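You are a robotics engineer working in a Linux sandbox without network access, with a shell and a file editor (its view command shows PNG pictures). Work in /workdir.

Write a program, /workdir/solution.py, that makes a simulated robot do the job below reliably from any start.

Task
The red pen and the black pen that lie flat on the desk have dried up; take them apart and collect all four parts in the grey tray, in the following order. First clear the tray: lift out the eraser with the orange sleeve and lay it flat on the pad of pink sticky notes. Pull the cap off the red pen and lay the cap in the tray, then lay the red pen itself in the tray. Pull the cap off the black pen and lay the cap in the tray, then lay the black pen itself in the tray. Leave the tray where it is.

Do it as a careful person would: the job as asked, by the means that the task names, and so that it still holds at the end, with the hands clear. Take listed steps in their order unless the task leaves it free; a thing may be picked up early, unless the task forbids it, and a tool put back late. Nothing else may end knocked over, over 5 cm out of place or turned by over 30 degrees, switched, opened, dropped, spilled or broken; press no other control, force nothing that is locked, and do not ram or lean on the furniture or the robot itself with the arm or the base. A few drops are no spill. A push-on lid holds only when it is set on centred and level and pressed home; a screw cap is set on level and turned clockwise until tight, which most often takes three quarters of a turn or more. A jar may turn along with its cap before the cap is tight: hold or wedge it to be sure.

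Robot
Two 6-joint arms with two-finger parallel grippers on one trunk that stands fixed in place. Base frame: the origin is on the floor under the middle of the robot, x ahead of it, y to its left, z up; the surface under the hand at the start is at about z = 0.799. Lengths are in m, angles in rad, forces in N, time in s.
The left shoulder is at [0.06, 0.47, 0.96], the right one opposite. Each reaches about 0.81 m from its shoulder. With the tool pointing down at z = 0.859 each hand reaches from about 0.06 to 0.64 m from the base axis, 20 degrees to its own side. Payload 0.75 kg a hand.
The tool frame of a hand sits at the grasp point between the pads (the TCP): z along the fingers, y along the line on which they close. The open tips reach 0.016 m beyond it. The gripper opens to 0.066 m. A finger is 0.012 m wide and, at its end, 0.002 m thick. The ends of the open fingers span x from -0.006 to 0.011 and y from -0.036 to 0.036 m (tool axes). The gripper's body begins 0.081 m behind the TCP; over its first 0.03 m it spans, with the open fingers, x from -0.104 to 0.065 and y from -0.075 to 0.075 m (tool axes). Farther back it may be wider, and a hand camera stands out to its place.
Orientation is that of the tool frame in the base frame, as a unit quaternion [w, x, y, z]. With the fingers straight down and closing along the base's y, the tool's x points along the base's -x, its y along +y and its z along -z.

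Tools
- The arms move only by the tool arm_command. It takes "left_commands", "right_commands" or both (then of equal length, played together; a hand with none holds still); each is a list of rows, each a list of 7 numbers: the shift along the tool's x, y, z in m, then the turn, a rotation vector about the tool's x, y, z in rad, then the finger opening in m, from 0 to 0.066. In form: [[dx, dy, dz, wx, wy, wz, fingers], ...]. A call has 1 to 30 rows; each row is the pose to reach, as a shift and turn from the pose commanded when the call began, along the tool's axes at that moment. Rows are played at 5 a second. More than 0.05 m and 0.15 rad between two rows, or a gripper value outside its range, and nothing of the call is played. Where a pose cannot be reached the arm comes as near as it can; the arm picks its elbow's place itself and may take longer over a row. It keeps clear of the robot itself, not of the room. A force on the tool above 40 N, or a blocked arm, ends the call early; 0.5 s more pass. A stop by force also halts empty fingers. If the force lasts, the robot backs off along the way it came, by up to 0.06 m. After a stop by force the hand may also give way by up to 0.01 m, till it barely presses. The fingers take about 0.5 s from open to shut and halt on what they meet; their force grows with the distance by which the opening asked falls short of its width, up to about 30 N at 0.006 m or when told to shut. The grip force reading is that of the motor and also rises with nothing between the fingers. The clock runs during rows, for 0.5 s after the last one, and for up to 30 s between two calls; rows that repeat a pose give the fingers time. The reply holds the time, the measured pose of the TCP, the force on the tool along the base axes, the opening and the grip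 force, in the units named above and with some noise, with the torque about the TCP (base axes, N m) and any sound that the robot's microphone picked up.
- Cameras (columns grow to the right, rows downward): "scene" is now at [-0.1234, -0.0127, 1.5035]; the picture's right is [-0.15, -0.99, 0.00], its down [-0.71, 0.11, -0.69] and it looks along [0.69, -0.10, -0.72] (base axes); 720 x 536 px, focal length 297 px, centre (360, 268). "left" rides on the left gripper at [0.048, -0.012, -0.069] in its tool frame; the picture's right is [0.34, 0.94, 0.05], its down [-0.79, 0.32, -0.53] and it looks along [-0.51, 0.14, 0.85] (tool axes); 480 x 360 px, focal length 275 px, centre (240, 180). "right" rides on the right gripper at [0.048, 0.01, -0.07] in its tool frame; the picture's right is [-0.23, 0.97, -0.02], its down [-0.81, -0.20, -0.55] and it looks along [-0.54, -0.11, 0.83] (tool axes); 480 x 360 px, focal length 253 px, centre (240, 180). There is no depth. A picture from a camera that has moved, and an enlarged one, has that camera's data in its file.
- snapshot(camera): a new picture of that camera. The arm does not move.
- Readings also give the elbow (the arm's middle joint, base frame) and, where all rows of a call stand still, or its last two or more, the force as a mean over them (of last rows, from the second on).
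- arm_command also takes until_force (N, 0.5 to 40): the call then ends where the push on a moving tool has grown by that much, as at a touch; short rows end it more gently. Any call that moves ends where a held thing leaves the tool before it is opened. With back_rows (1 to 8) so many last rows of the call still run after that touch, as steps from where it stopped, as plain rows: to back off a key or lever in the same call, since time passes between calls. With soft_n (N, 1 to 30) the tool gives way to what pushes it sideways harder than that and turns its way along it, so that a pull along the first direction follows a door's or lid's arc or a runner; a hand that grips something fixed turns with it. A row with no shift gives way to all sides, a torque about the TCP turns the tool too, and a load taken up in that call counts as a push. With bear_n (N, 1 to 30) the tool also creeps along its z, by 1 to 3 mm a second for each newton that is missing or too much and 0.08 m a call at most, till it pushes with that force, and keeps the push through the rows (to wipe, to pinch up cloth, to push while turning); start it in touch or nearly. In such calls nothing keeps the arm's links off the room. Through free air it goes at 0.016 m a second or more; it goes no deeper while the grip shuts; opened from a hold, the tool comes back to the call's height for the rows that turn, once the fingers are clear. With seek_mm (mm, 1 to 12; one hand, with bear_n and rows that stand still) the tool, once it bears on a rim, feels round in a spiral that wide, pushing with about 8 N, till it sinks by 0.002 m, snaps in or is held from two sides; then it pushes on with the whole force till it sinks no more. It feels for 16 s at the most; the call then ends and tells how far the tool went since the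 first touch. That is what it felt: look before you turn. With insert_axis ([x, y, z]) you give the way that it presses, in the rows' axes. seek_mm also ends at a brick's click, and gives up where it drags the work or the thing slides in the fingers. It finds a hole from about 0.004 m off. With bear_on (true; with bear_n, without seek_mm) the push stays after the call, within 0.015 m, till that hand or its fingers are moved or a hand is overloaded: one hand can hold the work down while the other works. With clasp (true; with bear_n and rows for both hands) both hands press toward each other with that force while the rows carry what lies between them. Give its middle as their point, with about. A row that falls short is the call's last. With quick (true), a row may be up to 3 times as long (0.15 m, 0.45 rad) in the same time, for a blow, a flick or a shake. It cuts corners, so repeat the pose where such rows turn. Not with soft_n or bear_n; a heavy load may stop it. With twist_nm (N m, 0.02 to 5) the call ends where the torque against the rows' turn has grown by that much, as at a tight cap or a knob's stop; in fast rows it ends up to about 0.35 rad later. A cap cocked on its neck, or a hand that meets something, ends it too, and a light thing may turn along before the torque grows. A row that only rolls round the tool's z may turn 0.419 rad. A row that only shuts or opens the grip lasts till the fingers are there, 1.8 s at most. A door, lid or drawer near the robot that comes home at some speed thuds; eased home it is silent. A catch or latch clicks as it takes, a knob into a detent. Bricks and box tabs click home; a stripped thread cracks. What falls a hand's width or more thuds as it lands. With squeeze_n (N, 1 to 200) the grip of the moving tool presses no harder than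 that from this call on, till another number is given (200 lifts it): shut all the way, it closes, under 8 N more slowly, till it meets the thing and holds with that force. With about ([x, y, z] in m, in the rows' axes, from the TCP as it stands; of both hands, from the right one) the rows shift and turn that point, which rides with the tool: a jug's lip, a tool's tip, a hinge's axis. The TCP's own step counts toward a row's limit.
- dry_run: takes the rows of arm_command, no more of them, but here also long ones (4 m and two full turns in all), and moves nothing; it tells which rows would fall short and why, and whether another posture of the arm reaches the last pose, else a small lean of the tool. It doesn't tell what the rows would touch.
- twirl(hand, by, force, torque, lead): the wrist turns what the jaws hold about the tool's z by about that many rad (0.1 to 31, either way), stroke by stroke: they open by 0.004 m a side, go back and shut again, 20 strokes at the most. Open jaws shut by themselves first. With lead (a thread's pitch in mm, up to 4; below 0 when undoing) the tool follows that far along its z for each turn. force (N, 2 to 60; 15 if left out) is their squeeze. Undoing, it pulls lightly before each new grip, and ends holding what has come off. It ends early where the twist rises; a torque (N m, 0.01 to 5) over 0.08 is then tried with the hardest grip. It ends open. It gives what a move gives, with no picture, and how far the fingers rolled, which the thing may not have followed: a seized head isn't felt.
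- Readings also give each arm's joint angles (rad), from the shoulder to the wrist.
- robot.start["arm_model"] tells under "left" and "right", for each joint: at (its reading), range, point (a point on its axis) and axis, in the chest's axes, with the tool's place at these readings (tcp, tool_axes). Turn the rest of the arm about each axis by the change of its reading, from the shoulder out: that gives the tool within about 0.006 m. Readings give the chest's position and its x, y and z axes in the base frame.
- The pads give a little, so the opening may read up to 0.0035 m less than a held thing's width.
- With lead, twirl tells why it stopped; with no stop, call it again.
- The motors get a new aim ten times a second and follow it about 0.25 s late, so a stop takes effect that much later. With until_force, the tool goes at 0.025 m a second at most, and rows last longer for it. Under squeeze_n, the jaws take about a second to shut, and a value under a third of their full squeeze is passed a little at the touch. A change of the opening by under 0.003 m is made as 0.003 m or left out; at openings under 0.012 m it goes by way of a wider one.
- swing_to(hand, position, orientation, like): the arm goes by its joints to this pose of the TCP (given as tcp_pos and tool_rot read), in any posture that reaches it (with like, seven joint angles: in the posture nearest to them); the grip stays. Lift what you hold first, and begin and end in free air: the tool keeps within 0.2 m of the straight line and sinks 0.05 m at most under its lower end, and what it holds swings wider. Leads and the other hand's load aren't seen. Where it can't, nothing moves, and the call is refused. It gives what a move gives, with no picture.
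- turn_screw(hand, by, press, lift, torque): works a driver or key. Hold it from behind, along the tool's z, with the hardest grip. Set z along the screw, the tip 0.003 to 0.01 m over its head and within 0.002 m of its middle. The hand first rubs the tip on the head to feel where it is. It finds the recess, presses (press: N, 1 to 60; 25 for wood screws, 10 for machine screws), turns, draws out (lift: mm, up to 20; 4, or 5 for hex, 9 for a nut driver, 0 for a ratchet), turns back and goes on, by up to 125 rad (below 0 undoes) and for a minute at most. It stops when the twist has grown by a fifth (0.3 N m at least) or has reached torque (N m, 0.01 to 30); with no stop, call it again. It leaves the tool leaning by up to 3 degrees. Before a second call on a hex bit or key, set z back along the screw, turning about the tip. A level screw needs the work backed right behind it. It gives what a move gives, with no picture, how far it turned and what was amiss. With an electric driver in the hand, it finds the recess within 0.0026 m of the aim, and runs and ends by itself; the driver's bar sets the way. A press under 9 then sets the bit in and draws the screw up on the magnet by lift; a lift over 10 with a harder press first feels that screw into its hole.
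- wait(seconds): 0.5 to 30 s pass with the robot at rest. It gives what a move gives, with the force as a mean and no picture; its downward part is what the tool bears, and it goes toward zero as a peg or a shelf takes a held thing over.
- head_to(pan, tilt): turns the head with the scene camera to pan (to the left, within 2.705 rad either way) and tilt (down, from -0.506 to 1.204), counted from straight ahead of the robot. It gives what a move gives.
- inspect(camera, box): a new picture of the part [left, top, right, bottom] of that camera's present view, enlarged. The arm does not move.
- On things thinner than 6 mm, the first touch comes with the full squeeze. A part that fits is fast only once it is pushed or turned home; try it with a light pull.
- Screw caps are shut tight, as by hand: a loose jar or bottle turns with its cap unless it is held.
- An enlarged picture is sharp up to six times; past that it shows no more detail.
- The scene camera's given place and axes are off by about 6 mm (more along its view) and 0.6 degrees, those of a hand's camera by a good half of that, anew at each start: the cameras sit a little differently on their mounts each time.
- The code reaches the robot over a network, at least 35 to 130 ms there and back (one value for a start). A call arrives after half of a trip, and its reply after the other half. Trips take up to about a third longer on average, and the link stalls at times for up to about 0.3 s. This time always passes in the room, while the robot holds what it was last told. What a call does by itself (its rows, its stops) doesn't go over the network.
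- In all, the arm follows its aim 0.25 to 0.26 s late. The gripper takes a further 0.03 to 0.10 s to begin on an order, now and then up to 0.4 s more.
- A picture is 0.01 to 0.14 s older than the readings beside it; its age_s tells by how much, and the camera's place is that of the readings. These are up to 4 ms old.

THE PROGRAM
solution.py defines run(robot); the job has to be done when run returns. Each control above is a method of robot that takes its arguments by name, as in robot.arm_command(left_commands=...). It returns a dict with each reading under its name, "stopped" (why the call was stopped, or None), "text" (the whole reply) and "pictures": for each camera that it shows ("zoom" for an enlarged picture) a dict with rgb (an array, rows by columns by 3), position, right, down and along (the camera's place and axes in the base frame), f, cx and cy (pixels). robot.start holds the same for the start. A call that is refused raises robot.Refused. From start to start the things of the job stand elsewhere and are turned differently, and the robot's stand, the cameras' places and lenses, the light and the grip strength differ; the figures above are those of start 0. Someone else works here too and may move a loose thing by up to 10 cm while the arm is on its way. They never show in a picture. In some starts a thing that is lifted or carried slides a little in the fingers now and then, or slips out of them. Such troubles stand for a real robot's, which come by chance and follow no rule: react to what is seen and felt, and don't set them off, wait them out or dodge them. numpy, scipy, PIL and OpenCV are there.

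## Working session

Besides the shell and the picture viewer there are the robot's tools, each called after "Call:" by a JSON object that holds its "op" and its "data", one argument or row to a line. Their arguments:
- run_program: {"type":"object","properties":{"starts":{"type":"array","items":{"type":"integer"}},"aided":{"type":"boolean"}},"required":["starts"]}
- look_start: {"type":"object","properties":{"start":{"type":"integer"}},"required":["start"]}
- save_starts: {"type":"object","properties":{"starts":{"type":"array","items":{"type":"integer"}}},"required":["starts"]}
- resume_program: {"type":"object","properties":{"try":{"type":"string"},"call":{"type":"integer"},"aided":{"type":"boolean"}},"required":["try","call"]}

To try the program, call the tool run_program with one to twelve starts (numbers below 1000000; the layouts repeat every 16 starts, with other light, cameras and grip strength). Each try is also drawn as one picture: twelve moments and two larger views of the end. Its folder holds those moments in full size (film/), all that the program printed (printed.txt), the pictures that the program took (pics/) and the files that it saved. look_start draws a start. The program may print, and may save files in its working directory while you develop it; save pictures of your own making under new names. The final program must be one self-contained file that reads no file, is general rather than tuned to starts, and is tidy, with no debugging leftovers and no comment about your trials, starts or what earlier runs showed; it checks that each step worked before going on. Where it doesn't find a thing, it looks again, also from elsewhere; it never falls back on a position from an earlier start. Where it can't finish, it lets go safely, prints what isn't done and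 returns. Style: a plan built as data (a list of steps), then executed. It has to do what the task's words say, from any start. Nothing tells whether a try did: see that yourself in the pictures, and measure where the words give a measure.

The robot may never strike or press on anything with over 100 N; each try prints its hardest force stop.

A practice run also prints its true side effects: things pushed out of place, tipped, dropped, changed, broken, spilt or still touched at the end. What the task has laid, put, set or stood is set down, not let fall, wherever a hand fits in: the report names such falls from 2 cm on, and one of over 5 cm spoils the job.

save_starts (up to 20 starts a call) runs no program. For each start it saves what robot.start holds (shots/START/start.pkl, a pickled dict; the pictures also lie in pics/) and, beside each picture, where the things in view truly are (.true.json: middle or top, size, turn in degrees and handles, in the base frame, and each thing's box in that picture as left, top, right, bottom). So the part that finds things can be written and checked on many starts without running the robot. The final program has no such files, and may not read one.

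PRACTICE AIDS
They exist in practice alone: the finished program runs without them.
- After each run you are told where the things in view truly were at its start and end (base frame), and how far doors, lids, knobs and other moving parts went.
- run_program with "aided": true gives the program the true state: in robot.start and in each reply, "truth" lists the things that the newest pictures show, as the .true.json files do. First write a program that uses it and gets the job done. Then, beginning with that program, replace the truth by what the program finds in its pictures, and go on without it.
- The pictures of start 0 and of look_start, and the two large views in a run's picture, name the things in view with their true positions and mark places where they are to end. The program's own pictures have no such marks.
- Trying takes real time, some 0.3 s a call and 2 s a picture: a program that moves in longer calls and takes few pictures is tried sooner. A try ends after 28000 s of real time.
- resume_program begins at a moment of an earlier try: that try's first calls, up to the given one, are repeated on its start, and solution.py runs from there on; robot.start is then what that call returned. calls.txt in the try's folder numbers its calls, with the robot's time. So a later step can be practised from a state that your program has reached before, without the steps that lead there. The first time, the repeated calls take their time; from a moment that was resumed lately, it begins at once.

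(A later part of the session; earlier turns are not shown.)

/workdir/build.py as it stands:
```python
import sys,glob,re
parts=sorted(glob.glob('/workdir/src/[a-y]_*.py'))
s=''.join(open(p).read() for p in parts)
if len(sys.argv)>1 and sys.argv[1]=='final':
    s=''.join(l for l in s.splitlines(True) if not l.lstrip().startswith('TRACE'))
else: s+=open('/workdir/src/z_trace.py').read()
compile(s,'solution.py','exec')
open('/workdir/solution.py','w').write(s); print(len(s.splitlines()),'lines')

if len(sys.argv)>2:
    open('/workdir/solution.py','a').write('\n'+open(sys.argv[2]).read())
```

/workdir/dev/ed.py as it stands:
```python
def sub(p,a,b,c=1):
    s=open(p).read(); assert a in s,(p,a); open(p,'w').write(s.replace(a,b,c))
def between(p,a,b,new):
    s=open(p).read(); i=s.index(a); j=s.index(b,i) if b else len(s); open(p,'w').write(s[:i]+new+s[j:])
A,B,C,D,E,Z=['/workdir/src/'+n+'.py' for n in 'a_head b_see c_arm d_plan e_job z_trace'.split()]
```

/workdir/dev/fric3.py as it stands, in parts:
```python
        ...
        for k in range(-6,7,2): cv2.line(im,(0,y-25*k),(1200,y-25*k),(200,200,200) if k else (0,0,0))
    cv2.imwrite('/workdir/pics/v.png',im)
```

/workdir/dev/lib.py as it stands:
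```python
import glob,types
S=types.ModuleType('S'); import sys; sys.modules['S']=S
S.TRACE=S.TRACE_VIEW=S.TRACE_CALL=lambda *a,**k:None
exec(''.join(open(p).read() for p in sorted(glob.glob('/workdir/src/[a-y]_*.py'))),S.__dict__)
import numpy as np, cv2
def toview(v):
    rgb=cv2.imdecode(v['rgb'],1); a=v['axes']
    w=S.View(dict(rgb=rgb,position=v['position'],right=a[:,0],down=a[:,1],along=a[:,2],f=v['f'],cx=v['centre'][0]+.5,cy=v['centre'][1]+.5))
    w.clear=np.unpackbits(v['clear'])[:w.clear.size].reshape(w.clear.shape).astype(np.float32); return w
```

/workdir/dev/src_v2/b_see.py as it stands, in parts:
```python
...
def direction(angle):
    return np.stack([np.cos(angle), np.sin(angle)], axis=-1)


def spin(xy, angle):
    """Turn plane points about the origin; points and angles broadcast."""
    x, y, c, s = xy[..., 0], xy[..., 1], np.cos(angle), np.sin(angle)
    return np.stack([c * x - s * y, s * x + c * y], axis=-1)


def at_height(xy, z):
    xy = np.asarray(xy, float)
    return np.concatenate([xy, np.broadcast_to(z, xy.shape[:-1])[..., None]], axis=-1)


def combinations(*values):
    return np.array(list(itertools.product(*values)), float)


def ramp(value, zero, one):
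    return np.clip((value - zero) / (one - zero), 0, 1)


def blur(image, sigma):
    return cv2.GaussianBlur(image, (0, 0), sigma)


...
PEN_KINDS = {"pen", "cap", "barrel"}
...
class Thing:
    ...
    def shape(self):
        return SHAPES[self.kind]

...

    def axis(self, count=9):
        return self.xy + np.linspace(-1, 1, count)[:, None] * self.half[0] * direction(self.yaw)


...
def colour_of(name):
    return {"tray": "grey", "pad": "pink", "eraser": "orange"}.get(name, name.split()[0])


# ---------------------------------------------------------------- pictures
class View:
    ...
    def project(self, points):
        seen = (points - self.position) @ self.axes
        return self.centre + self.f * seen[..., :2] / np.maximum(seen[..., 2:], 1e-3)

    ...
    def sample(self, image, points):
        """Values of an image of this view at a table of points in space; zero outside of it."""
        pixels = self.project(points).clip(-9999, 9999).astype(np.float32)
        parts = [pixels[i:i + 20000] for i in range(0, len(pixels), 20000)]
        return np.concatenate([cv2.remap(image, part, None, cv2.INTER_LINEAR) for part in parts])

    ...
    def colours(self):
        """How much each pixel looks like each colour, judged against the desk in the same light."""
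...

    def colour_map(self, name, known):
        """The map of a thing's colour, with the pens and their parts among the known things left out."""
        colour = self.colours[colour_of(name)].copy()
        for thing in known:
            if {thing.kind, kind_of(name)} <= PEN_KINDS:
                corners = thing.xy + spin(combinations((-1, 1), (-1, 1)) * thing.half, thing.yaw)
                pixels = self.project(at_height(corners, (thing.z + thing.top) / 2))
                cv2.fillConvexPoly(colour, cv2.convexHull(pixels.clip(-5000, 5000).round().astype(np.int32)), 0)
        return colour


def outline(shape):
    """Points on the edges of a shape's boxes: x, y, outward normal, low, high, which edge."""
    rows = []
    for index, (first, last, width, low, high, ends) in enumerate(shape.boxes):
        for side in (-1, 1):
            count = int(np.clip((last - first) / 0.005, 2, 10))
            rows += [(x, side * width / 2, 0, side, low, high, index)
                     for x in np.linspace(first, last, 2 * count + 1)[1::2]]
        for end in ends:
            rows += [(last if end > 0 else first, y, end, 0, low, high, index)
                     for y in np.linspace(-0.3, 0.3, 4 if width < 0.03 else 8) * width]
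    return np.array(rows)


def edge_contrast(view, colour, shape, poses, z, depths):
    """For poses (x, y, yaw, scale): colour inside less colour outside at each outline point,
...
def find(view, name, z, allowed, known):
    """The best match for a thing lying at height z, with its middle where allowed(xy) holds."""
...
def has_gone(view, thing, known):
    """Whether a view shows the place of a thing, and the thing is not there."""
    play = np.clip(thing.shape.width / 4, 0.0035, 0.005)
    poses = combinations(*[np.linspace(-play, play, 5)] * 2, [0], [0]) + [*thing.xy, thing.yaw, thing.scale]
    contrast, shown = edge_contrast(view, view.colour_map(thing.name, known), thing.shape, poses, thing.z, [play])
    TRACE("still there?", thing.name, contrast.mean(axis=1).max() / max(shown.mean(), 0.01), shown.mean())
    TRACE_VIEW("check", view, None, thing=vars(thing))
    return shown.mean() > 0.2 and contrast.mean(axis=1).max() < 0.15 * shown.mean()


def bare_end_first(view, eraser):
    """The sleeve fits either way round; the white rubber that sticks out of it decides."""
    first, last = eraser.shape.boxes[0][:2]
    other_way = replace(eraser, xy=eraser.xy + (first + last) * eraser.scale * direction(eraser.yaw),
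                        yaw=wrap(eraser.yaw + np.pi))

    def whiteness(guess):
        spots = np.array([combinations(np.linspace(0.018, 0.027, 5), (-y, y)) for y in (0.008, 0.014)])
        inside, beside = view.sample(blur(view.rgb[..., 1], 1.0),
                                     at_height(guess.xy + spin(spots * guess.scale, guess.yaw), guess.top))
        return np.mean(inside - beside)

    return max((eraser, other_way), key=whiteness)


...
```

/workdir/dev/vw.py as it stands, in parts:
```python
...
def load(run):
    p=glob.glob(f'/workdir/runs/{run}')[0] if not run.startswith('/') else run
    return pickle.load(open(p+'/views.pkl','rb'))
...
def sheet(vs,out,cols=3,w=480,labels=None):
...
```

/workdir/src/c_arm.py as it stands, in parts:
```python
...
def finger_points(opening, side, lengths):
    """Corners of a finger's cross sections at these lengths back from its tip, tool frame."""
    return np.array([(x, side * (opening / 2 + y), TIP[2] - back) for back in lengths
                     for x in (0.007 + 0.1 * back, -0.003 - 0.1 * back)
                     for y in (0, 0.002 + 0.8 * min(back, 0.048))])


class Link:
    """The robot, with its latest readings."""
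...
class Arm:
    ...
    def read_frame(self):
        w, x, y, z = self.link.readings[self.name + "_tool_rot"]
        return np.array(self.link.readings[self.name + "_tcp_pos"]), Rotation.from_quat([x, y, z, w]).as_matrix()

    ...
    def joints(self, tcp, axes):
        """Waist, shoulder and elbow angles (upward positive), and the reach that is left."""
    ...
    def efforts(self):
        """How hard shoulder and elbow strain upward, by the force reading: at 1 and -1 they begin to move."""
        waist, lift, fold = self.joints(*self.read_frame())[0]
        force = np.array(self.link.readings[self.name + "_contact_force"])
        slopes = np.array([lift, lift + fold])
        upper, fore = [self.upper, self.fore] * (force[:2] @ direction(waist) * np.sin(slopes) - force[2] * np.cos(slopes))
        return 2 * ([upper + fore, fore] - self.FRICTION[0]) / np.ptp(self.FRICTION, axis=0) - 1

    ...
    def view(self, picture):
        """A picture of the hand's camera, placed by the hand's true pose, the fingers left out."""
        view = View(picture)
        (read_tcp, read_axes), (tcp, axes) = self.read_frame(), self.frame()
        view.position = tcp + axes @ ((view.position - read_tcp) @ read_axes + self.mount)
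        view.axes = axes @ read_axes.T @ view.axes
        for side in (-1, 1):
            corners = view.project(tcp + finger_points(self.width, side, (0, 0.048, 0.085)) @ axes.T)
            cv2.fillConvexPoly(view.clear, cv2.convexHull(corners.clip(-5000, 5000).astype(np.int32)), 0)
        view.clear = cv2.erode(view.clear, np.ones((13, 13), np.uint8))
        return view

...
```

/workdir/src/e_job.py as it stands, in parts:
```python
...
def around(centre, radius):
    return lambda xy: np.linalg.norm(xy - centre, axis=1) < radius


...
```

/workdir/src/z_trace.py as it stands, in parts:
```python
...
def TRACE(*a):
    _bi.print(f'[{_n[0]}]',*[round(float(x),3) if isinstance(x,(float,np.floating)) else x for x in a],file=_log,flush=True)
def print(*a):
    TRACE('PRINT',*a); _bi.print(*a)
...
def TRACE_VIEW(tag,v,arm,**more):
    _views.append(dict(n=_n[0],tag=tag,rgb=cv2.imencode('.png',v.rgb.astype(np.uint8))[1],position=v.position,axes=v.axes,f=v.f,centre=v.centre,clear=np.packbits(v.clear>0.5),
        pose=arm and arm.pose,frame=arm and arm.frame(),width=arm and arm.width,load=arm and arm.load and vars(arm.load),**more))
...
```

```bash
cd /workdir && cat > dev/eff.py <<'EOF'
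import sys,glob,pickle,types; sys.path[:0]=['/workdir/dev']
from lib import *
np.set_printoptions(precision=2,suppress=True,linewidth=200)
for r in sorted(sum([glob.glob('/workdir/runs/'+a+'*') for a in sys.argv[1:]],[])):
    log=pickle.load(open(r+'/log.pkl','rb')); st=log[0][2]; out=[]
    for h in ('left','right'):
        link=S.Link(types.SimpleNamespace(start=st)); arm=S.Arm(link,h,{})
        prev=None; U=[[],[]]; D=[[],[]]
        for c,k,o in log:
            if 'left_tcp_pos' not in o: continue
            link.readings=o; a=arm.joints(*arm.read_frame())[0]
            if prev is not None and c=='arm_command' and h+'_commands' in k and len(k[h+'_commands'])<=4 and o[h+'_tcp_pos'][2]>0.835:
                e=arm.efforts()
                for j in (0,1):
                    d=a[j+1]-prev[j+1]
                    if d>0.003: U[j].append(e[j])
                    if d<-0.003: D[j].append(e[j])
            prev=a
        out.append(h[0]+' '+' '.join(f'j{j} up {np.mean(U[j]):.2f}±{np.std(U[j]):.2f} dn {np.mean(D[j]):.2f}±{np.std(D[j]):.2f}' for j in (0,1)))
    print(r[-11:],' | '.join(out))
EOF
python3 dev/eff.py 019 016 2>&1 | grep -v -i warn
```

```text
Traceback (most recent call last):
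  File "/workdir/dev/eff.py", line 5, in <module>
    log=pickle.load(open(r+'/log.pkl','rb')); st=log[0][2]; out=[]
                    ~~~~^^^^^^^^^^^^^^^^^^^
FileNotFoundError: [Errno 2] No such file or directory: '/workdir/runs/016_start10/log.pkl'
```

```bash
cd /workdir && python3 dev/eff.py 019 2>&1 | grep -v -i warn
```

```text
  return _methods._mean(a, axis=axis, dtype=dtype,
  ret = ret.dtype.type(ret / rcount)
  ret = _var(a, axis=axis, dtype=dtype, out=out, ddof=ddof,
  arrmean = um.true_divide(arrmean, div, out=arrmean,
  ret = ret.dtype.type(ret / rcount)
019_start17 l j0 up 1.08±0.07 dn -1.15±0.02 j1 up 0.96±0.32 dn -0.88±0.35 | r j0 up 0.98±0.24 dn -1.04±0.10 j1 up 0.93±0.63 dn -0.99±0.47
019_start26 l j0 up 1.06±0.08 dn -0.97±0.07 j1 up 1.06±0.19 dn nan±nan | r j0 up 0.78±0.50 dn -0.97±0.22 j1 up 0.78±0.59 dn -0.87±0.31
019_start28 l j0 up 0.89±0.35 dn -0.95±0.30 j1 up 0.83±0.75 dn -0.91±0.67 | r j0 up 0.93±0.08 dn -0.82±0.36 j1 up 1.09±0.34 dn -0.63±0.78
019_start30 l j0 up 0.93±0.20 dn -0.76±0.46 j1 up 0.85±0.51 dn -0.75±0.40 | r j0 up 1.03±0.09 dn -0.93±0.08 j1 up 1.12±0.53 dn nan±nan
019_start31 l j0 up 0.95±0.07 dn nan±nan j1 up 0.83±0.29 dn -0.75±0.09 | r j0 up 0.95±0.14 dn -0.89±0.32 j1 up 0.83±0.57 dn -1.09±0.43
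019_start33 l j0 up 1.12±0.10 dn -0.88±0.26 j1 up 1.03±0.26 dn -0.61±0.54 | r j0 up 0.94±0.25 dn -0.97±0.35 j1 up 0.92±0.70 dn -1.25±0.27
```

```bash
cd /workdir && cat > dev/ink.py <<'EOF'
import sys,glob,re; sys.path[:0]=['/workdir/dev']
from lib import *; from vw import *
np.set_printoptions(precision=2,suppress=True,linewidth=200)
def parts(w):
    rgb = S.blur(w.rgb, 0.8); bare = rgb[w.wood > 0]
    desk = np.median(bare if len(bare) > 500 else rgb.reshape(-1, 3), axis=0) + 1
    gain = np.float32([1 / desk[0], 0.7 / desk[1], 0.7 / desk[1]])
    r, g, b = cv2.split(rgb * gain + 0.04)
    return r,g/r,b/g,float(desk[2] * gain[2] + 0.04) / 0.74
for d in sorted(sum([glob.glob('/workdir/runs/'+a+'*') for a in sys.argv[1:]],[])):
    vs=[v for v in load(d) if v['tag']=='zoom' and v['f']>1500]
    L=open(d+'/trace.txt').read().splitlines()
    z=float([l for l in L if '] desk ' in l][0].split()[2])/1000
    def last(name,th):
        l=[l for l in L if f'spot {name} (' in l and float(l.split()[-1].strip(')'))>th][-1]
        v=np.array([float(x) for x in re.findall(r'-?[\d.]+',l.split('array')[1])]); return v[:2]/1000,np.radians(v[2]),v[4]
    def viewat(xy):
        for v in vs[::-1]:
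            w=toview(v); p=w.project(np.r_[xy,z])
            if 150<p[0]<w.rgb.shape[1]-150 and 100<p[1]<w.rgb.shape[0]-100: return w
    txy,tyaw,_=last('tray',0.5); w=viewat(txy); r,g,b,db=parts(w)
    pts=S.at_height(txy+S.spin(S.combinations(np.linspace(-.065,.065,200),np.linspace(-.03,.03,100)),tyaw),z+0.007)[None]
    G=w.sample(g,pts)[0]
    xy,yaw,sc=last('red barrel',0.2)
    ax=S.at_height(xy+np.linspace(-0.025,0.035,30)[:,None,None]*S.direction(yaw)+np.linspace(-.003,.003,13)[:,None]*S.direction(yaw+np.pi/2),z+0.008)
    gi=w.sample(g,ax); i=gi.mean(0).argmin()
    pxy,_,_=last('pad',0.4); wp=viewat(pxy); pr,pg,pb,_=parts(wp); pp=S.at_height(pxy+S.combinations(np.linspace(-.026,.026,20),np.linspace(-.026,.026,20)),z+.01)[None]
    print(d[-11:],f'score {sc:.2f} deskblue {db:.2f} tray green {np.median(G):.2f} ink green {gi[:,i].mean():.2f} blue {w.sample(b,ax)[:,i].mean():.2f} r {w.sample(r,ax)[:,i].mean():.2f} | pad green {np.median(wp.sample(pg,pp)):.2f} blue {np.median(wp.sample(pb,pp)):.2f} r {np.median(wp.sample(pr,pp)):.2f}')
EOF
python3 dev/ink.py 019 016
```

```text
016_start10 score 0.65 deskblue 0.17 tray green 1.00 ink green 0.40 blue 0.79 r 0.76 | pad green 0.69 blue 0.92 r 1.54
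016_start11 score 0.57 deskblue 0.10 tray green 1.05 ink green 0.42 blue 0.59 r 0.72 | pad green 0.71 blue 0.76 r 1.64
016_start12 score 0.66 deskblue 0.19 tray green 1.04 ink green 0.42 blue 0.73 r 0.79 | pad green 0.73 blue 0.94 r 1.55
016_start13 score 0.66 deskblue 0.11 tray green 1.05 ink green 0.35 blue 0.88 r 0.74 | pad green 0.72 blue 0.86 r 1.51
016_start14 score 0.62 deskblue 0.24 tray green 1.01 ink green 0.40 blue 0.75 r 0.77 | pad green 0.71 blue 0.87 r 1.54
016_start15 score 0.64 deskblue 0.34 tray green 1.02 ink green 0.43 blue 0.91 r 0.70 | pad green 0.76 blue 0.87 r 1.53
/016_start3 score 0.70 deskblue 0.16 tray green 0.94 ink green 0.40 blue 0.79 r 0.78 | pad green 0.69 blue 0.83 r 1.43
/016_start9 score 0.55 deskblue 0.17 tray green 1.14 ink green 0.44 blue 0.74 r 0.67 | pad green 0.75 blue 0.82 r 1.65
019_start17 score 0.58 deskblue 0.24 tray green 1.06 ink green 0.44 blue 0.96 r 0.68 | pad green 0.70 blue 0.85 r 1.71
019_start26 score 0.62 deskblue 0.25 tray green 1.02 ink green 0.43 blue 0.75 r 0.72 | pad green 0.74 blue 0.88 r 1.52
019_start28 score 0.35 deskblue 0.27 tray green 1.05 ink green 0.71 blue 0.82 r 1.32 | pad green 0.75 blue 0.92 r 1.49
019_start30 score 0.59 deskblue 0.28 tray green 1.08 ink green 0.43 blue 0.81 r 0.68 | pad green 0.74 blue 1.03 r 1.47
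019_start31 score 0.61 deskblue 0.18 tray green 1.04 ink green 0.41 blue 0.68 r 0.65 | pad green 0.72 blue 0.81 r 1.44
019_start33 score 0.72 deskblue 0.23 tray green 0.96 ink green 0.40 blue 0.84 r 0.78 | pad green 0.69 blue 0.89 r 1.59
```

```bash
cd /workdir && grep -n "red barrel" runs/019_start28/trace.txt | cut -c1-170 | head -20; cat > /tmp/a.py <<'EOF'
import sys; sys.path[:0]=['/workdir/dev']; sys.argv=['x']
from lib import *; from vw import *
from ink import parts
ims=[]
for run,ns in (('019_start28',(221,)),('019_start30',(195,228))):
  for n in ns:
    v=[v for v in load(run) if v['n']==n][-1]; w=toview(v); r,g,b,db=parts(w); print(run,n,db,w.rgb.shape,v.get('thing'))
    ims+=[np.clip(w.rgb*220/np.percentile(w.rgb,99),0,255).astype(np.uint8)]+[cv2.applyColorMap((np.clip(x,0,1)*255).astype(np.uint8),cv2.COLORMAP_JET)[...,::-1].copy() for x in (g,b)]+[np.repeat((w.colours['red']*255).astype(np.uint8)[...,None],3,2)]
sheet(ims,'/workdir/pics/v.png',4,480)
EOF
python3 /tmp/a.py
```

```text
87:[79] grasped Hold(name='red barrel', along=-0.039, skew=0.0, lean=0.6283185307179586, width=0.008) 0.006 32.9 0.468 [-1.  -0.2  0. ]
131:[126]    spot red barrel (array([528.5,  87.4]), -88, 1.03, 0.82)
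157:[149]    spot red barrel (array([528.7,  87.3]), -88, 1.03, 0.82)
199:[185]    spot red barrel (array([528.7,  87.5]), -88, 1.03, 0.82)
203:[186] overhang red barrel 90.23 [   9.6 -136.1]
204:[186] STEP ('lay', 'red barrel', 'tray') 0 t 205.7
205:[186] ROUTE red barrel left 4.6 Hold(name='red barrel', along=-0.015, skew=0.0, lean=0.7330382858376184, width=0.008221849771590952) [-87.6   0.   42. ] [-68.1   9.  
209:[189] still there? red barrel 0.307 0.581
211:[191] still there? red barrel 0.242 0.861
219:[199] grasped Hold(name='red barrel', along=-0.015, skew=0.0, lean=0.7330382858376184, width=0.008221849771590952) 0.006 33.4 -0.94 [-1.1  1.6  0. ]
234:[213] set down red barrel -0.574 [674.   92.  804.2] -68.084
243:[222]    spot red barrel (array([702.4, 113.6]), -39, 0.94, 0.36)
244:[222]    spot red barrel (array([702.4, 113.6]), -39, 0.94, 0.36)
245:[222]    spot red barrel (array([680.8, 132.7]), -36, 1.0, 0.14)
246:[222]    spot red barrel (array([702.4, 113.6]), -39, 0.94, 0.36)
247:[222]    spot red barrel (array([702.4, 113.6]), -39, 0.94, 0.36)
255:[227]    spot red barrel (array([701.8, 112.5]), 139, 0.96, 0.09)
260:[231]    spot red barrel (array([686.5, 155.8]), 9, 1.0, 0.17)
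261:[232]    spot red barrel (array([702.4, 113.6]), -39, 0.94, 0.36)
262:[232]    spot red barrel (array([702.4, 113.6]), -39, 0.94, 0.36)
019_start28 221 0.2704391205633009 (536, 720, 3) None
019_start30 195 0.23002415089993863 (360, 480, 3) {'name': 'red barrel', 'xy': array([0.56, 0.07]), 'yaw': -1.5589196842622801, 'z': np.float64(0.8003840360411789), 'scale': 0.9974219688124267, 'score': 0.7671231627464294}
019_start30 228 0.22224272425110275 (360, 480, 3) {'name': 'red barrel', 'xy': array([0.56, 0.07]), 'yaw': -1.5493168571185043, 'z': np.float64(0.8003840360411789), 'scale': 0.995240492739777, 'score': 0.7704231142997742}
```

View /workdir/pics/v.png

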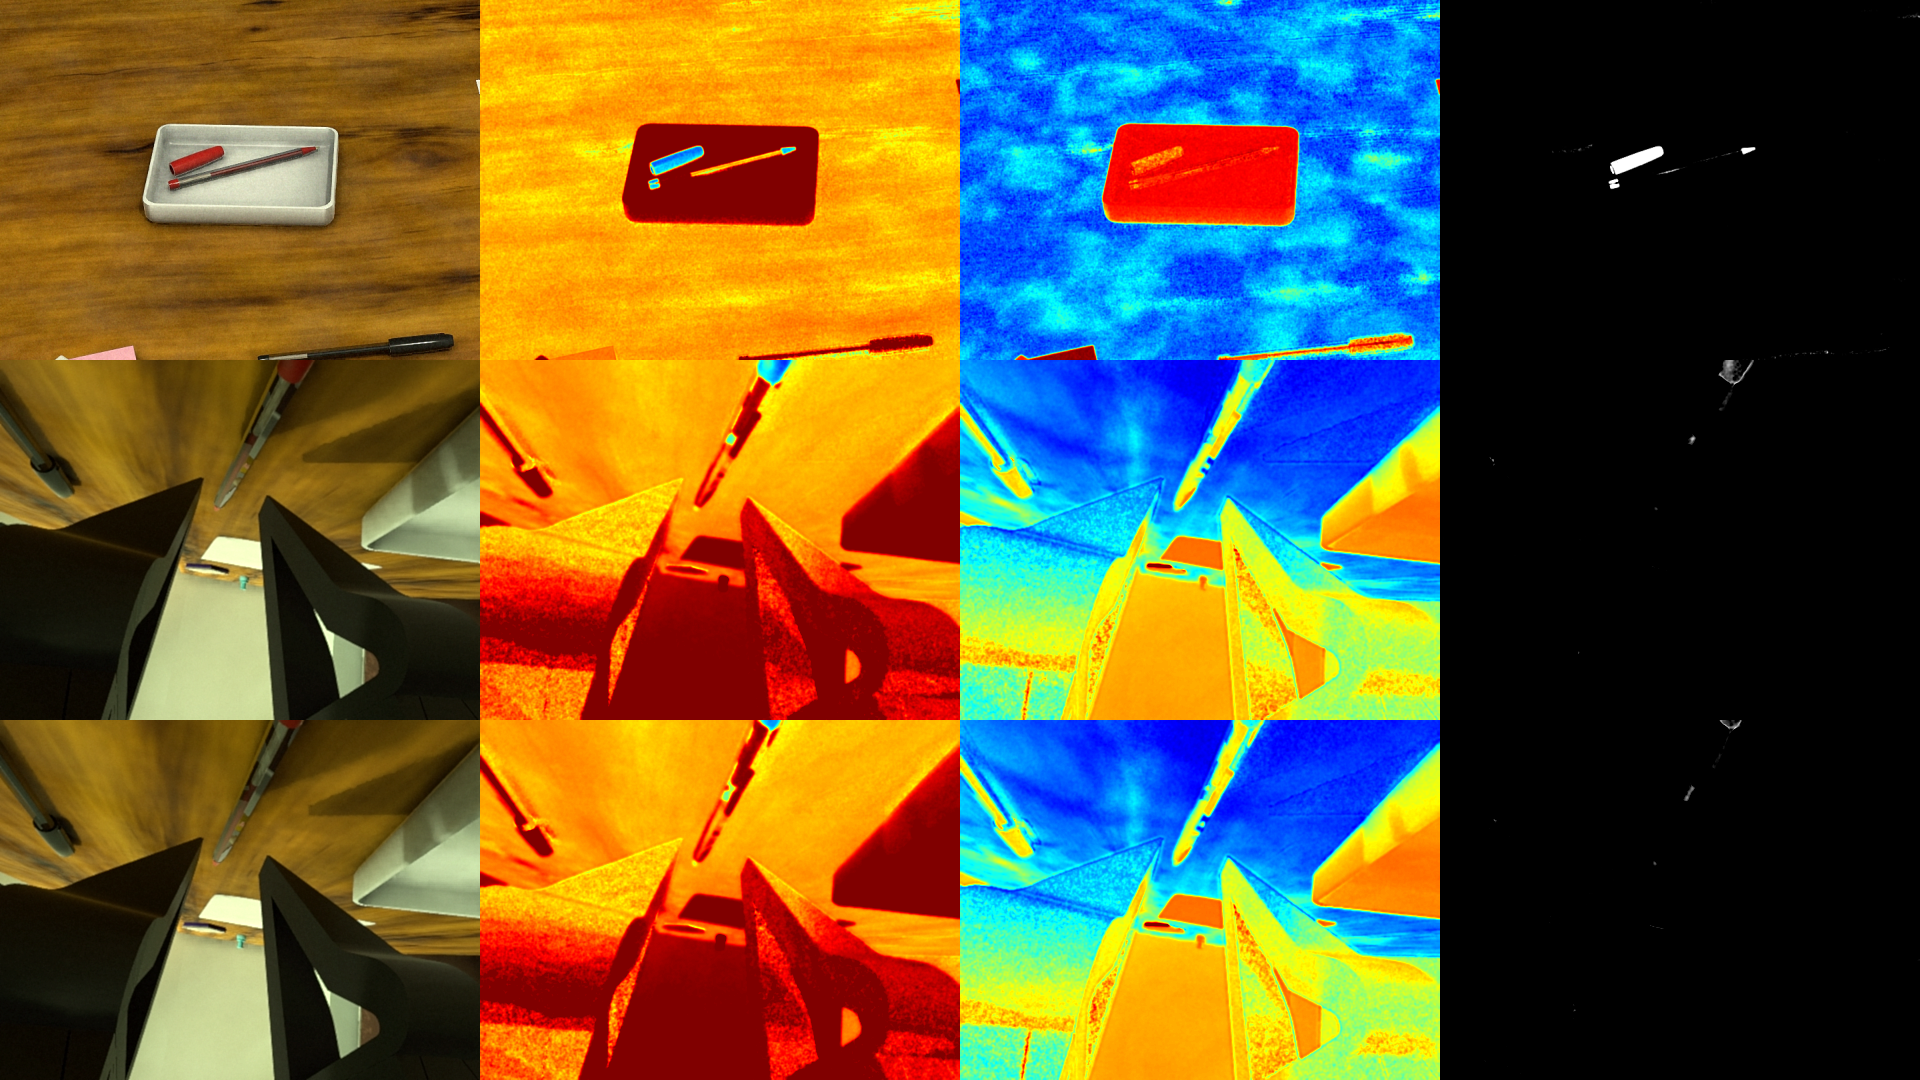

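```bash
cd /workdir && python3 dev/gone.py 019 && PYTHONPATH=dev python3 - <<'EOF'
from ed import *
sub(B,'''        return {
            "red": ramp(green, 0.66, 0.48) * pale,
''','''        glossy_red = ramp(green, 0.88, 0.76) * ramp(blue, 0.6, 0.72) * ramp(r, 0.4, 0.55) * ramp(r, 1.25, 1.05)
        return {
            "not wood": pale,
            "red": np.maximum(ramp(green, 0.66, 0.48), glossy_red) * pale,
''')
between(B,'    contrast, shown = edge_contrast(view, view.colour_map(thing.name','\n\ndef bare_end','''    best = 0.0
    for colour in (view.colour_map(thing.name, known), view.colours["not wood"]):
        contrast, shown = edge_contrast(view, colour, thing.shape, poses, thing.z, [play])
        best = max(best, contrast.mean(axis=1).max())
    TRACE("still there?", thing.name, best / max(shown.mean(), 0.01), shown.mean())
    TRACE_VIEW("check", view, None, thing=vars(thing))
    return shown.mean() > 0.2 and best < 0.15 * shown.mean()
''')
EOF
echo; python3 dev/gone.py 019; cat > dev/redfp.py <<'EOF'
import sys,glob,re; sys.path[:0]=['/workdir/dev']
from lib import *; from vw import *
ims=[]
for d in sorted(sum([glob.glob('/workdir/runs/'+a+'*') for a in sys.argv[1:]],[])):
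    vs=[v for v in load(d) if v['tag']=='zoom' and v['f']>1500]
    L=open(d+'/trace.txt').read().splitlines()
    z=float([l for l in L if '] desk ' in l][0].split()[2])/1000
    def last(name,th,k=-1):
        l=[l for l in L if f'spot {name} (' in l and float(l.split()[-1].strip(')'))>th][k]
        v=np.array([float(x) for x in re.findall(r'-?[\d.]+',l.split('array')[1])]); return v[:2]/1000
    def viewat(xy,o=-1):
        for v in vs[::o]:
            w=toview(v); p=w.project(np.r_[xy,z])
            if 150<p[0]<w.rgb.shape[1]-150 and 100<p[1]<w.rgb.shape[0]-100: return w
    out=[]
    for base,zz in (('tray',0.004),('pad',0.0)):
        xy=last(base,0.4); w=viewat(xy)
        for n in ('red barrel','red cap'):
            f=S.find(w,n,z+zz,S.around(xy,0.055),[]); out.append(f'{base} {n} {f.score if f else 0:.2f}')
    ims.append(np.repeat((w.colours['red']*255).astype(np.uint8)[...,None],3,2))
    xy=last('red pen',0.5,0); w=viewat(xy,1); out.append(f"pen {S.find(w,'red pen',z,S.around(xy,0.05),[]).score:.2f}")
    print(d[-11:],' | '.join(out))
sheet(ims,'/workdir/pics/v2.png',4,400)
EOF
python3 dev/redfp.py 019 016
```

```text
black barrel 13 true [0.   0.3  0.39 0.43] shifted [0.07 0.08 0.1 ] shown 0.61
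black cap 4 true [0.56 0.77 0.85 0.97] shifted [0. 0. 0.] shown 0.8
black pen 26 true [0.28 0.28 0.35 0.37] shifted [0.04 0.07 0.09] shown 0.56
eraser 16 true [0.31 0.44 0.5  0.63] shifted [0.27 0.28 0.29] shown 0.92
pad 6 true [0.63 0.74 0.77 0.78] shifted [0.16 0.23 0.3 ] shown 0.73
red barrel 15 true [0.   0.07 0.09 0.17] shifted [0. 0. 0.] shown 0.57
red cap 4 true [0.49 0.64 0.74 0.93] shifted [0. 0. 0.] shown 0.8
red pen 26 true [0.18 0.3  0.32 0.33] shifted [0. 0. 0.] shown 0.53
tray 24 true [0.73 0.78 0.83 0.85] shifted [0.15 0.2  0.25] shown 0.37

black barrel 13 true [0.   0.64 0.68 0.71] shifted [0.07 0.08 0.1 ] shown 0.61
black cap 4 true [0.77 0.78 0.85 0.97] shifted [0. 0. 0.] shown 0.8
black pen 26 true [0.64 0.67 0.71 0.72] shifted [0.08 0.09 0.15] shown 0.56
eraser 16 true [0.31 0.44 0.5  0.63] shifted [0.37 0.37 0.37] shown 0.92
pad 6 true [0.76 0.79 0.82 0.82] shifted [0.16 0.23 0.3 ] shown 0.73
red barrel 15 true [0.   0.6  0.65 0.65] shifted [0.02 0.04 0.06] shown 0.57
red cap 4 true [0.49 0.78 0.88 0.96] shifted [0.   0.   0.01] shown 0.8
red pen 26 true [0.46 0.48 0.53 0.54] shifted [0.17 0.17 0.24] shown 0.53
tray 24 true [0.9  0.92 0.92 0.92] shifted [0.2  0.23 0.25] shown 0.37
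016_start10 tray red barrel 0.95 | tray red cap 0.74 | pad red barrel 0.57 | pad red cap 0.42 | pen 0.87
016_start11 tray red barrel 0.74 | tray red cap 0.74 | pad red barrel 0.48 | pad red cap 0.40 | pen 0.56
016_start12 tray red barrel 0.91 | tray red cap 1.00 | pad red barrel 0.55 | pad red cap 0.47 | pen 0.81
016_start13 tray red barrel 0.96 | tray red cap 0.85 | pad red barrel 0.55 | pad red cap 0.50 | pen 0.98
016_start14 tray red barrel 0.88 | tray red cap 1.00 | pad red barrel 0.58 | pad red cap 0.52 | pen 0.83
016_start15 tray red barrel 0.90 | tray red cap 0.78 | pad red barrel 0.55 | pad red cap 0.45 | pen 0.95
/016_start3 tray red barrel 0.95 | tray red cap 0.99 | pad red barrel 0.55 | pad red cap 0.47 | pen 0.96
/016_start9 tray red barrel 0.87 | tray red cap 0.77 | pad red barrel 0.55 | pad red cap 0.45 | pen 0.91
019_start17 tray red barrel 0.84 | tray red cap 0.88 | pad red barrel 0.54 | pad red cap 0.37 | pen 0.97
019_start26 tray red barrel 0.96 | tray red cap 0.91 | pad red barrel 0.57 | pad red cap 0.42 | pen 0.82
019_start28 tray red barrel 0.66 | tray red cap 1.00 | pad red barrel 0.55 | pad red cap 0.46 | pen 0.89
019_start30 tray red barrel 0.86 | tray red cap 0.99 | pad red barrel 0.55 | pad red cap 0.50 | pen 0.80
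019_start31 tray red barrel 0.88 | tray red cap 1.00 | pad red barrel 0.55 | pad red cap 0.45 | pen 0.77
019_start33 tray red barrel 0.96 | tray red cap 1.00 | pad red barrel 0.51 | pad red cap 0.50 | pen 0.87
```

View /workdir/pics/v2.png

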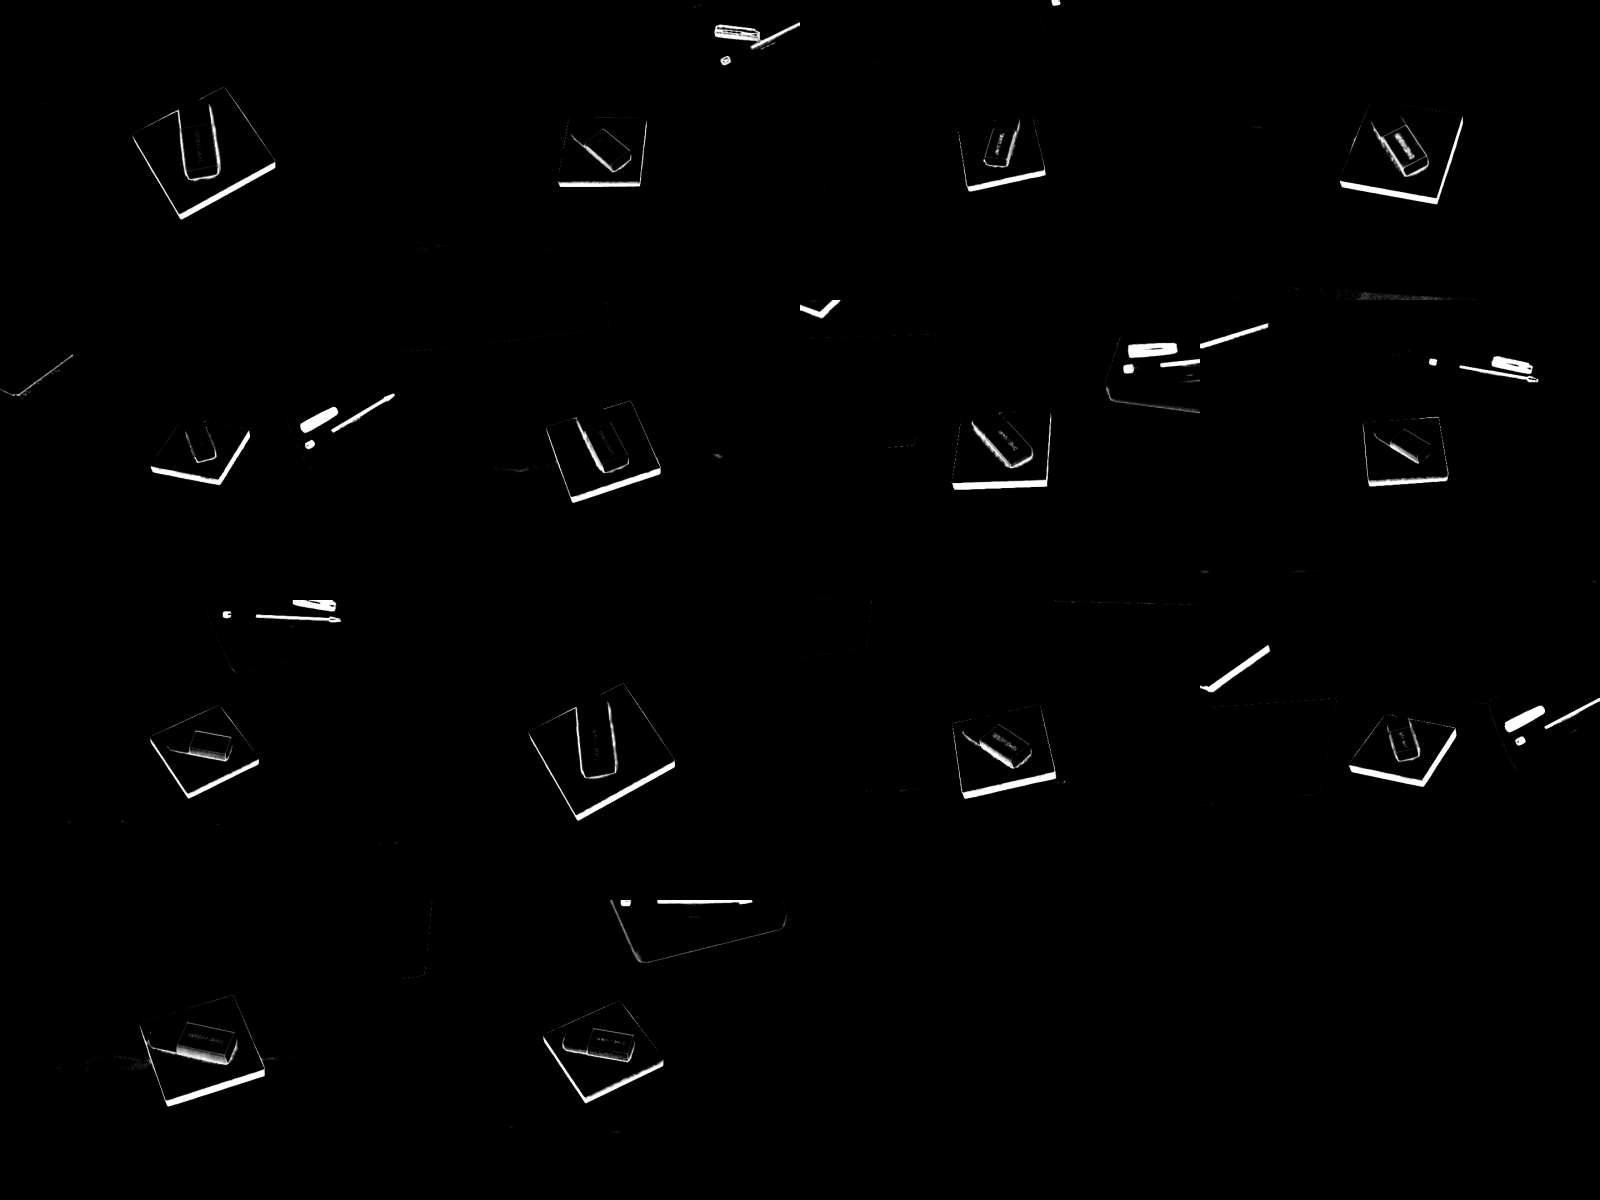

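```bash
cd /workdir && cp src/b_see.py /tmp/b.py && sed -i 's/np.maximum(ramp(green, 0.66, 0.48), glossy_red)/ramp(green, 0.66, 0.48)/' src/b_see.py && cp pics/v2.png /tmp/ && python3 dev/redfp.py 019 016; cp /tmp/b.py src/b_see.py
```

```text
016_start10 tray red barrel 0.65 | tray red cap 0.94 | pad red barrel 0.00 | pad red cap 0.00 | pen 0.88
016_start11 tray red barrel 0.55 | tray red cap 0.80 | pad red barrel 0.20 | pad red cap 0.30 | pen 0.56
016_start12 tray red barrel 0.66 | tray red cap 0.99 | pad red barrel 0.16 | pad red cap 0.22 | pen 0.81
016_start13 tray red barrel 0.64 | tray red cap 0.98 | pad red barrel 0.19 | pad red cap 0.20 | pen 0.98
016_start14 tray red barrel 0.62 | tray red cap 0.99 | pad red barrel 0.00 | pad red cap 0.00 | pen 0.82
016_start15 tray red barrel 0.64 | tray red cap 0.94 | pad red barrel 0.05 | pad red cap 0.08 | pen 0.92
/016_start3 tray red barrel 0.70 | tray red cap 1.00 | pad red barrel 0.13 | pad red cap 0.22 | pen 0.97
/016_start9 tray red barrel 0.57 | tray red cap 0.96 | pad red barrel 0.21 | pad red cap 0.29 | pen 0.89
019_start17 tray red barrel 0.59 | tray red cap 0.96 | pad red barrel 0.16 | pad red cap 0.18 | pen 0.90
019_start26 tray red barrel 0.62 | tray red cap 0.92 | pad red barrel 0.00 | pad red cap 0.00 | pen 0.83
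019_start28 tray red barrel 0.35 | tray red cap 0.97 | pad red barrel 0.19 | pad red cap 0.25 | pen 0.86
019_start30 tray red barrel 0.59 | tray red cap 0.99 | pad red barrel 0.05 | pad red cap 0.04 | pen 0.79
019_start31 tray red barrel 0.61 | tray red cap 1.00 | pad red barrel 0.21 | pad red cap 0.36 | pen 0.77
019_start33 tray red barrel 0.70 | tray red cap 1.00 | pad red barrel 0.11 | pad red cap 0.20 | pen 0.89
```

```bash
cd /workdir && PYTHONPATH=dev python3 - <<'EOF'
from ed import *
between(B,'    def colour_map(self','\n\ndef outline','''    def cover(self, points):
        """One where the hull of points in space shows, zero elsewhere."""
        pixels = self.project(points).clip(-5000, 5000).round().astype(np.int32)
        return cv2.fillConvexPoly(np.zeros_like(self.clear), cv2.convexHull(pixels), 1)

    def colour_map(self, name, known):
        """The map of a thing's colour, without those known things that could be taken for a pen or its parts."""
        colour = self.colours[colour_of(name)]
        for thing in known if kind_of(name) in PEN_KINDS else ():
            if thing.kind in PEN_KINDS:
                colour = colour - self.cover(thing.corners([(thing.z + thing.top) / 2]))
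            elif thing.kind == "pad":
                colour = colour - self.cover(thing.corners([thing.z, thing.top], 0.004)) * self.colours["dull red"]
        return np.maximum(colour, 0)
''')
sub(B,'glossy_red = ramp','dull_red = ramp')
sub(B,'''            "red": np.maximum(ramp(green, 0.66, 0.48), glossy_red) * pale,
''','''            "dull red": dull_red * ramp(green, 0.45, 0.55),
            "red": np.maximum(ramp(green, 0.66, 0.48), dull_red) * pale,
''')
sub(B,'''    def axis(self, count=9):''','''    def corners(self, heights, margin=0.0):
        xy = self.xy + spin(combinations((-1, 1), (-1, 1)) * (self.half + margin), self.yaw)
        return np.vstack([at_height(xy, z) for z in heights])

    def axis(self, count=9):''')
sub(C,'''            corners = view.project(tcp + finger_points(self.width, side, (0, 0.048, 0.085)) @ axes.T)
            cv2.fillConvexPoly(view.clear, cv2.convexHull(corners.clip(-5000, 5000).astype(np.int32)), 0)
''','''            view.clear *= 1 - view.cover(tcp + finger_points(self.width, side, (0, 0.048, 0.085)) @ axes.T)
''')
sub('/workdir/dev/redfp.py',"""        for n in ('red barrel','red cap'):
            f=S.find(w,n,z+zz,S.around(xy,0.055),[])""","""        known=[S.find(w,base,z,S.around(xy,0.05),[])]
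        for n in ('red barrel','red cap'):
            f=S.find(w,n,z+zz,S.around(xy,0.055),known)""")
EOF
python3 dev/redfp.py 019 016 && python3 build.py
```

```text
016_start10 tray red barrel 0.95 | tray red cap 0.74 | pad red barrel 0.00 | pad red cap 0.00 | pen 0.87
016_start11 tray red barrel 0.74 | tray red cap 0.74 | pad red barrel 0.16 | pad red cap 0.29 | pen 0.56
016_start12 tray red barrel 0.91 | tray red cap 1.00 | pad red barrel 0.08 | pad red cap 0.11 | pen 0.81
016_start13 tray red barrel 0.96 | tray red cap 0.85 | pad red barrel 0.11 | pad red cap 0.19 | pen 0.98
016_start14 tray red barrel 0.88 | tray red cap 1.00 | pad red barrel 0.00 | pad red cap 0.00 | pen 0.83
016_start15 tray red barrel 0.90 | tray red cap 0.78 | pad red barrel 0.00 | pad red cap 0.00 | pen 0.95
/016_start3 tray red barrel 0.95 | tray red cap 0.99 | pad red barrel 0.08 | pad red cap 0.09 | pen 0.96
/016_start9 tray red barrel 0.87 | tray red cap 0.77 | pad red barrel 0.20 | pad red cap 0.25 | pen 0.91
019_start17 tray red barrel 0.84 | tray red cap 0.88 | pad red barrel 0.15 | pad red cap 0.17 | pen 0.97
019_start26 tray red barrel 0.96 | tray red cap 0.91 | pad red barrel 0.00 | pad red cap 0.00 | pen 0.82
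019_start28 tray red barrel 0.66 | tray red cap 1.00 | pad red barrel 0.10 | pad red cap 0.09 | pen 0.89
019_start30 tray red barrel 0.86 | tray red cap 0.99 | pad red barrel 0.04 | pad red cap 0.05 | pen 0.80
019_start31 tray red barrel 0.88 | tray red cap 1.00 | pad red barrel 0.20 | pad red cap 0.34 | pen 0.77
019_start33 tray red barrel 0.96 | tray red cap 1.00 | pad red barrel 0.10 | pad red cap 0.19 | pen 0.87
1386 lines
```

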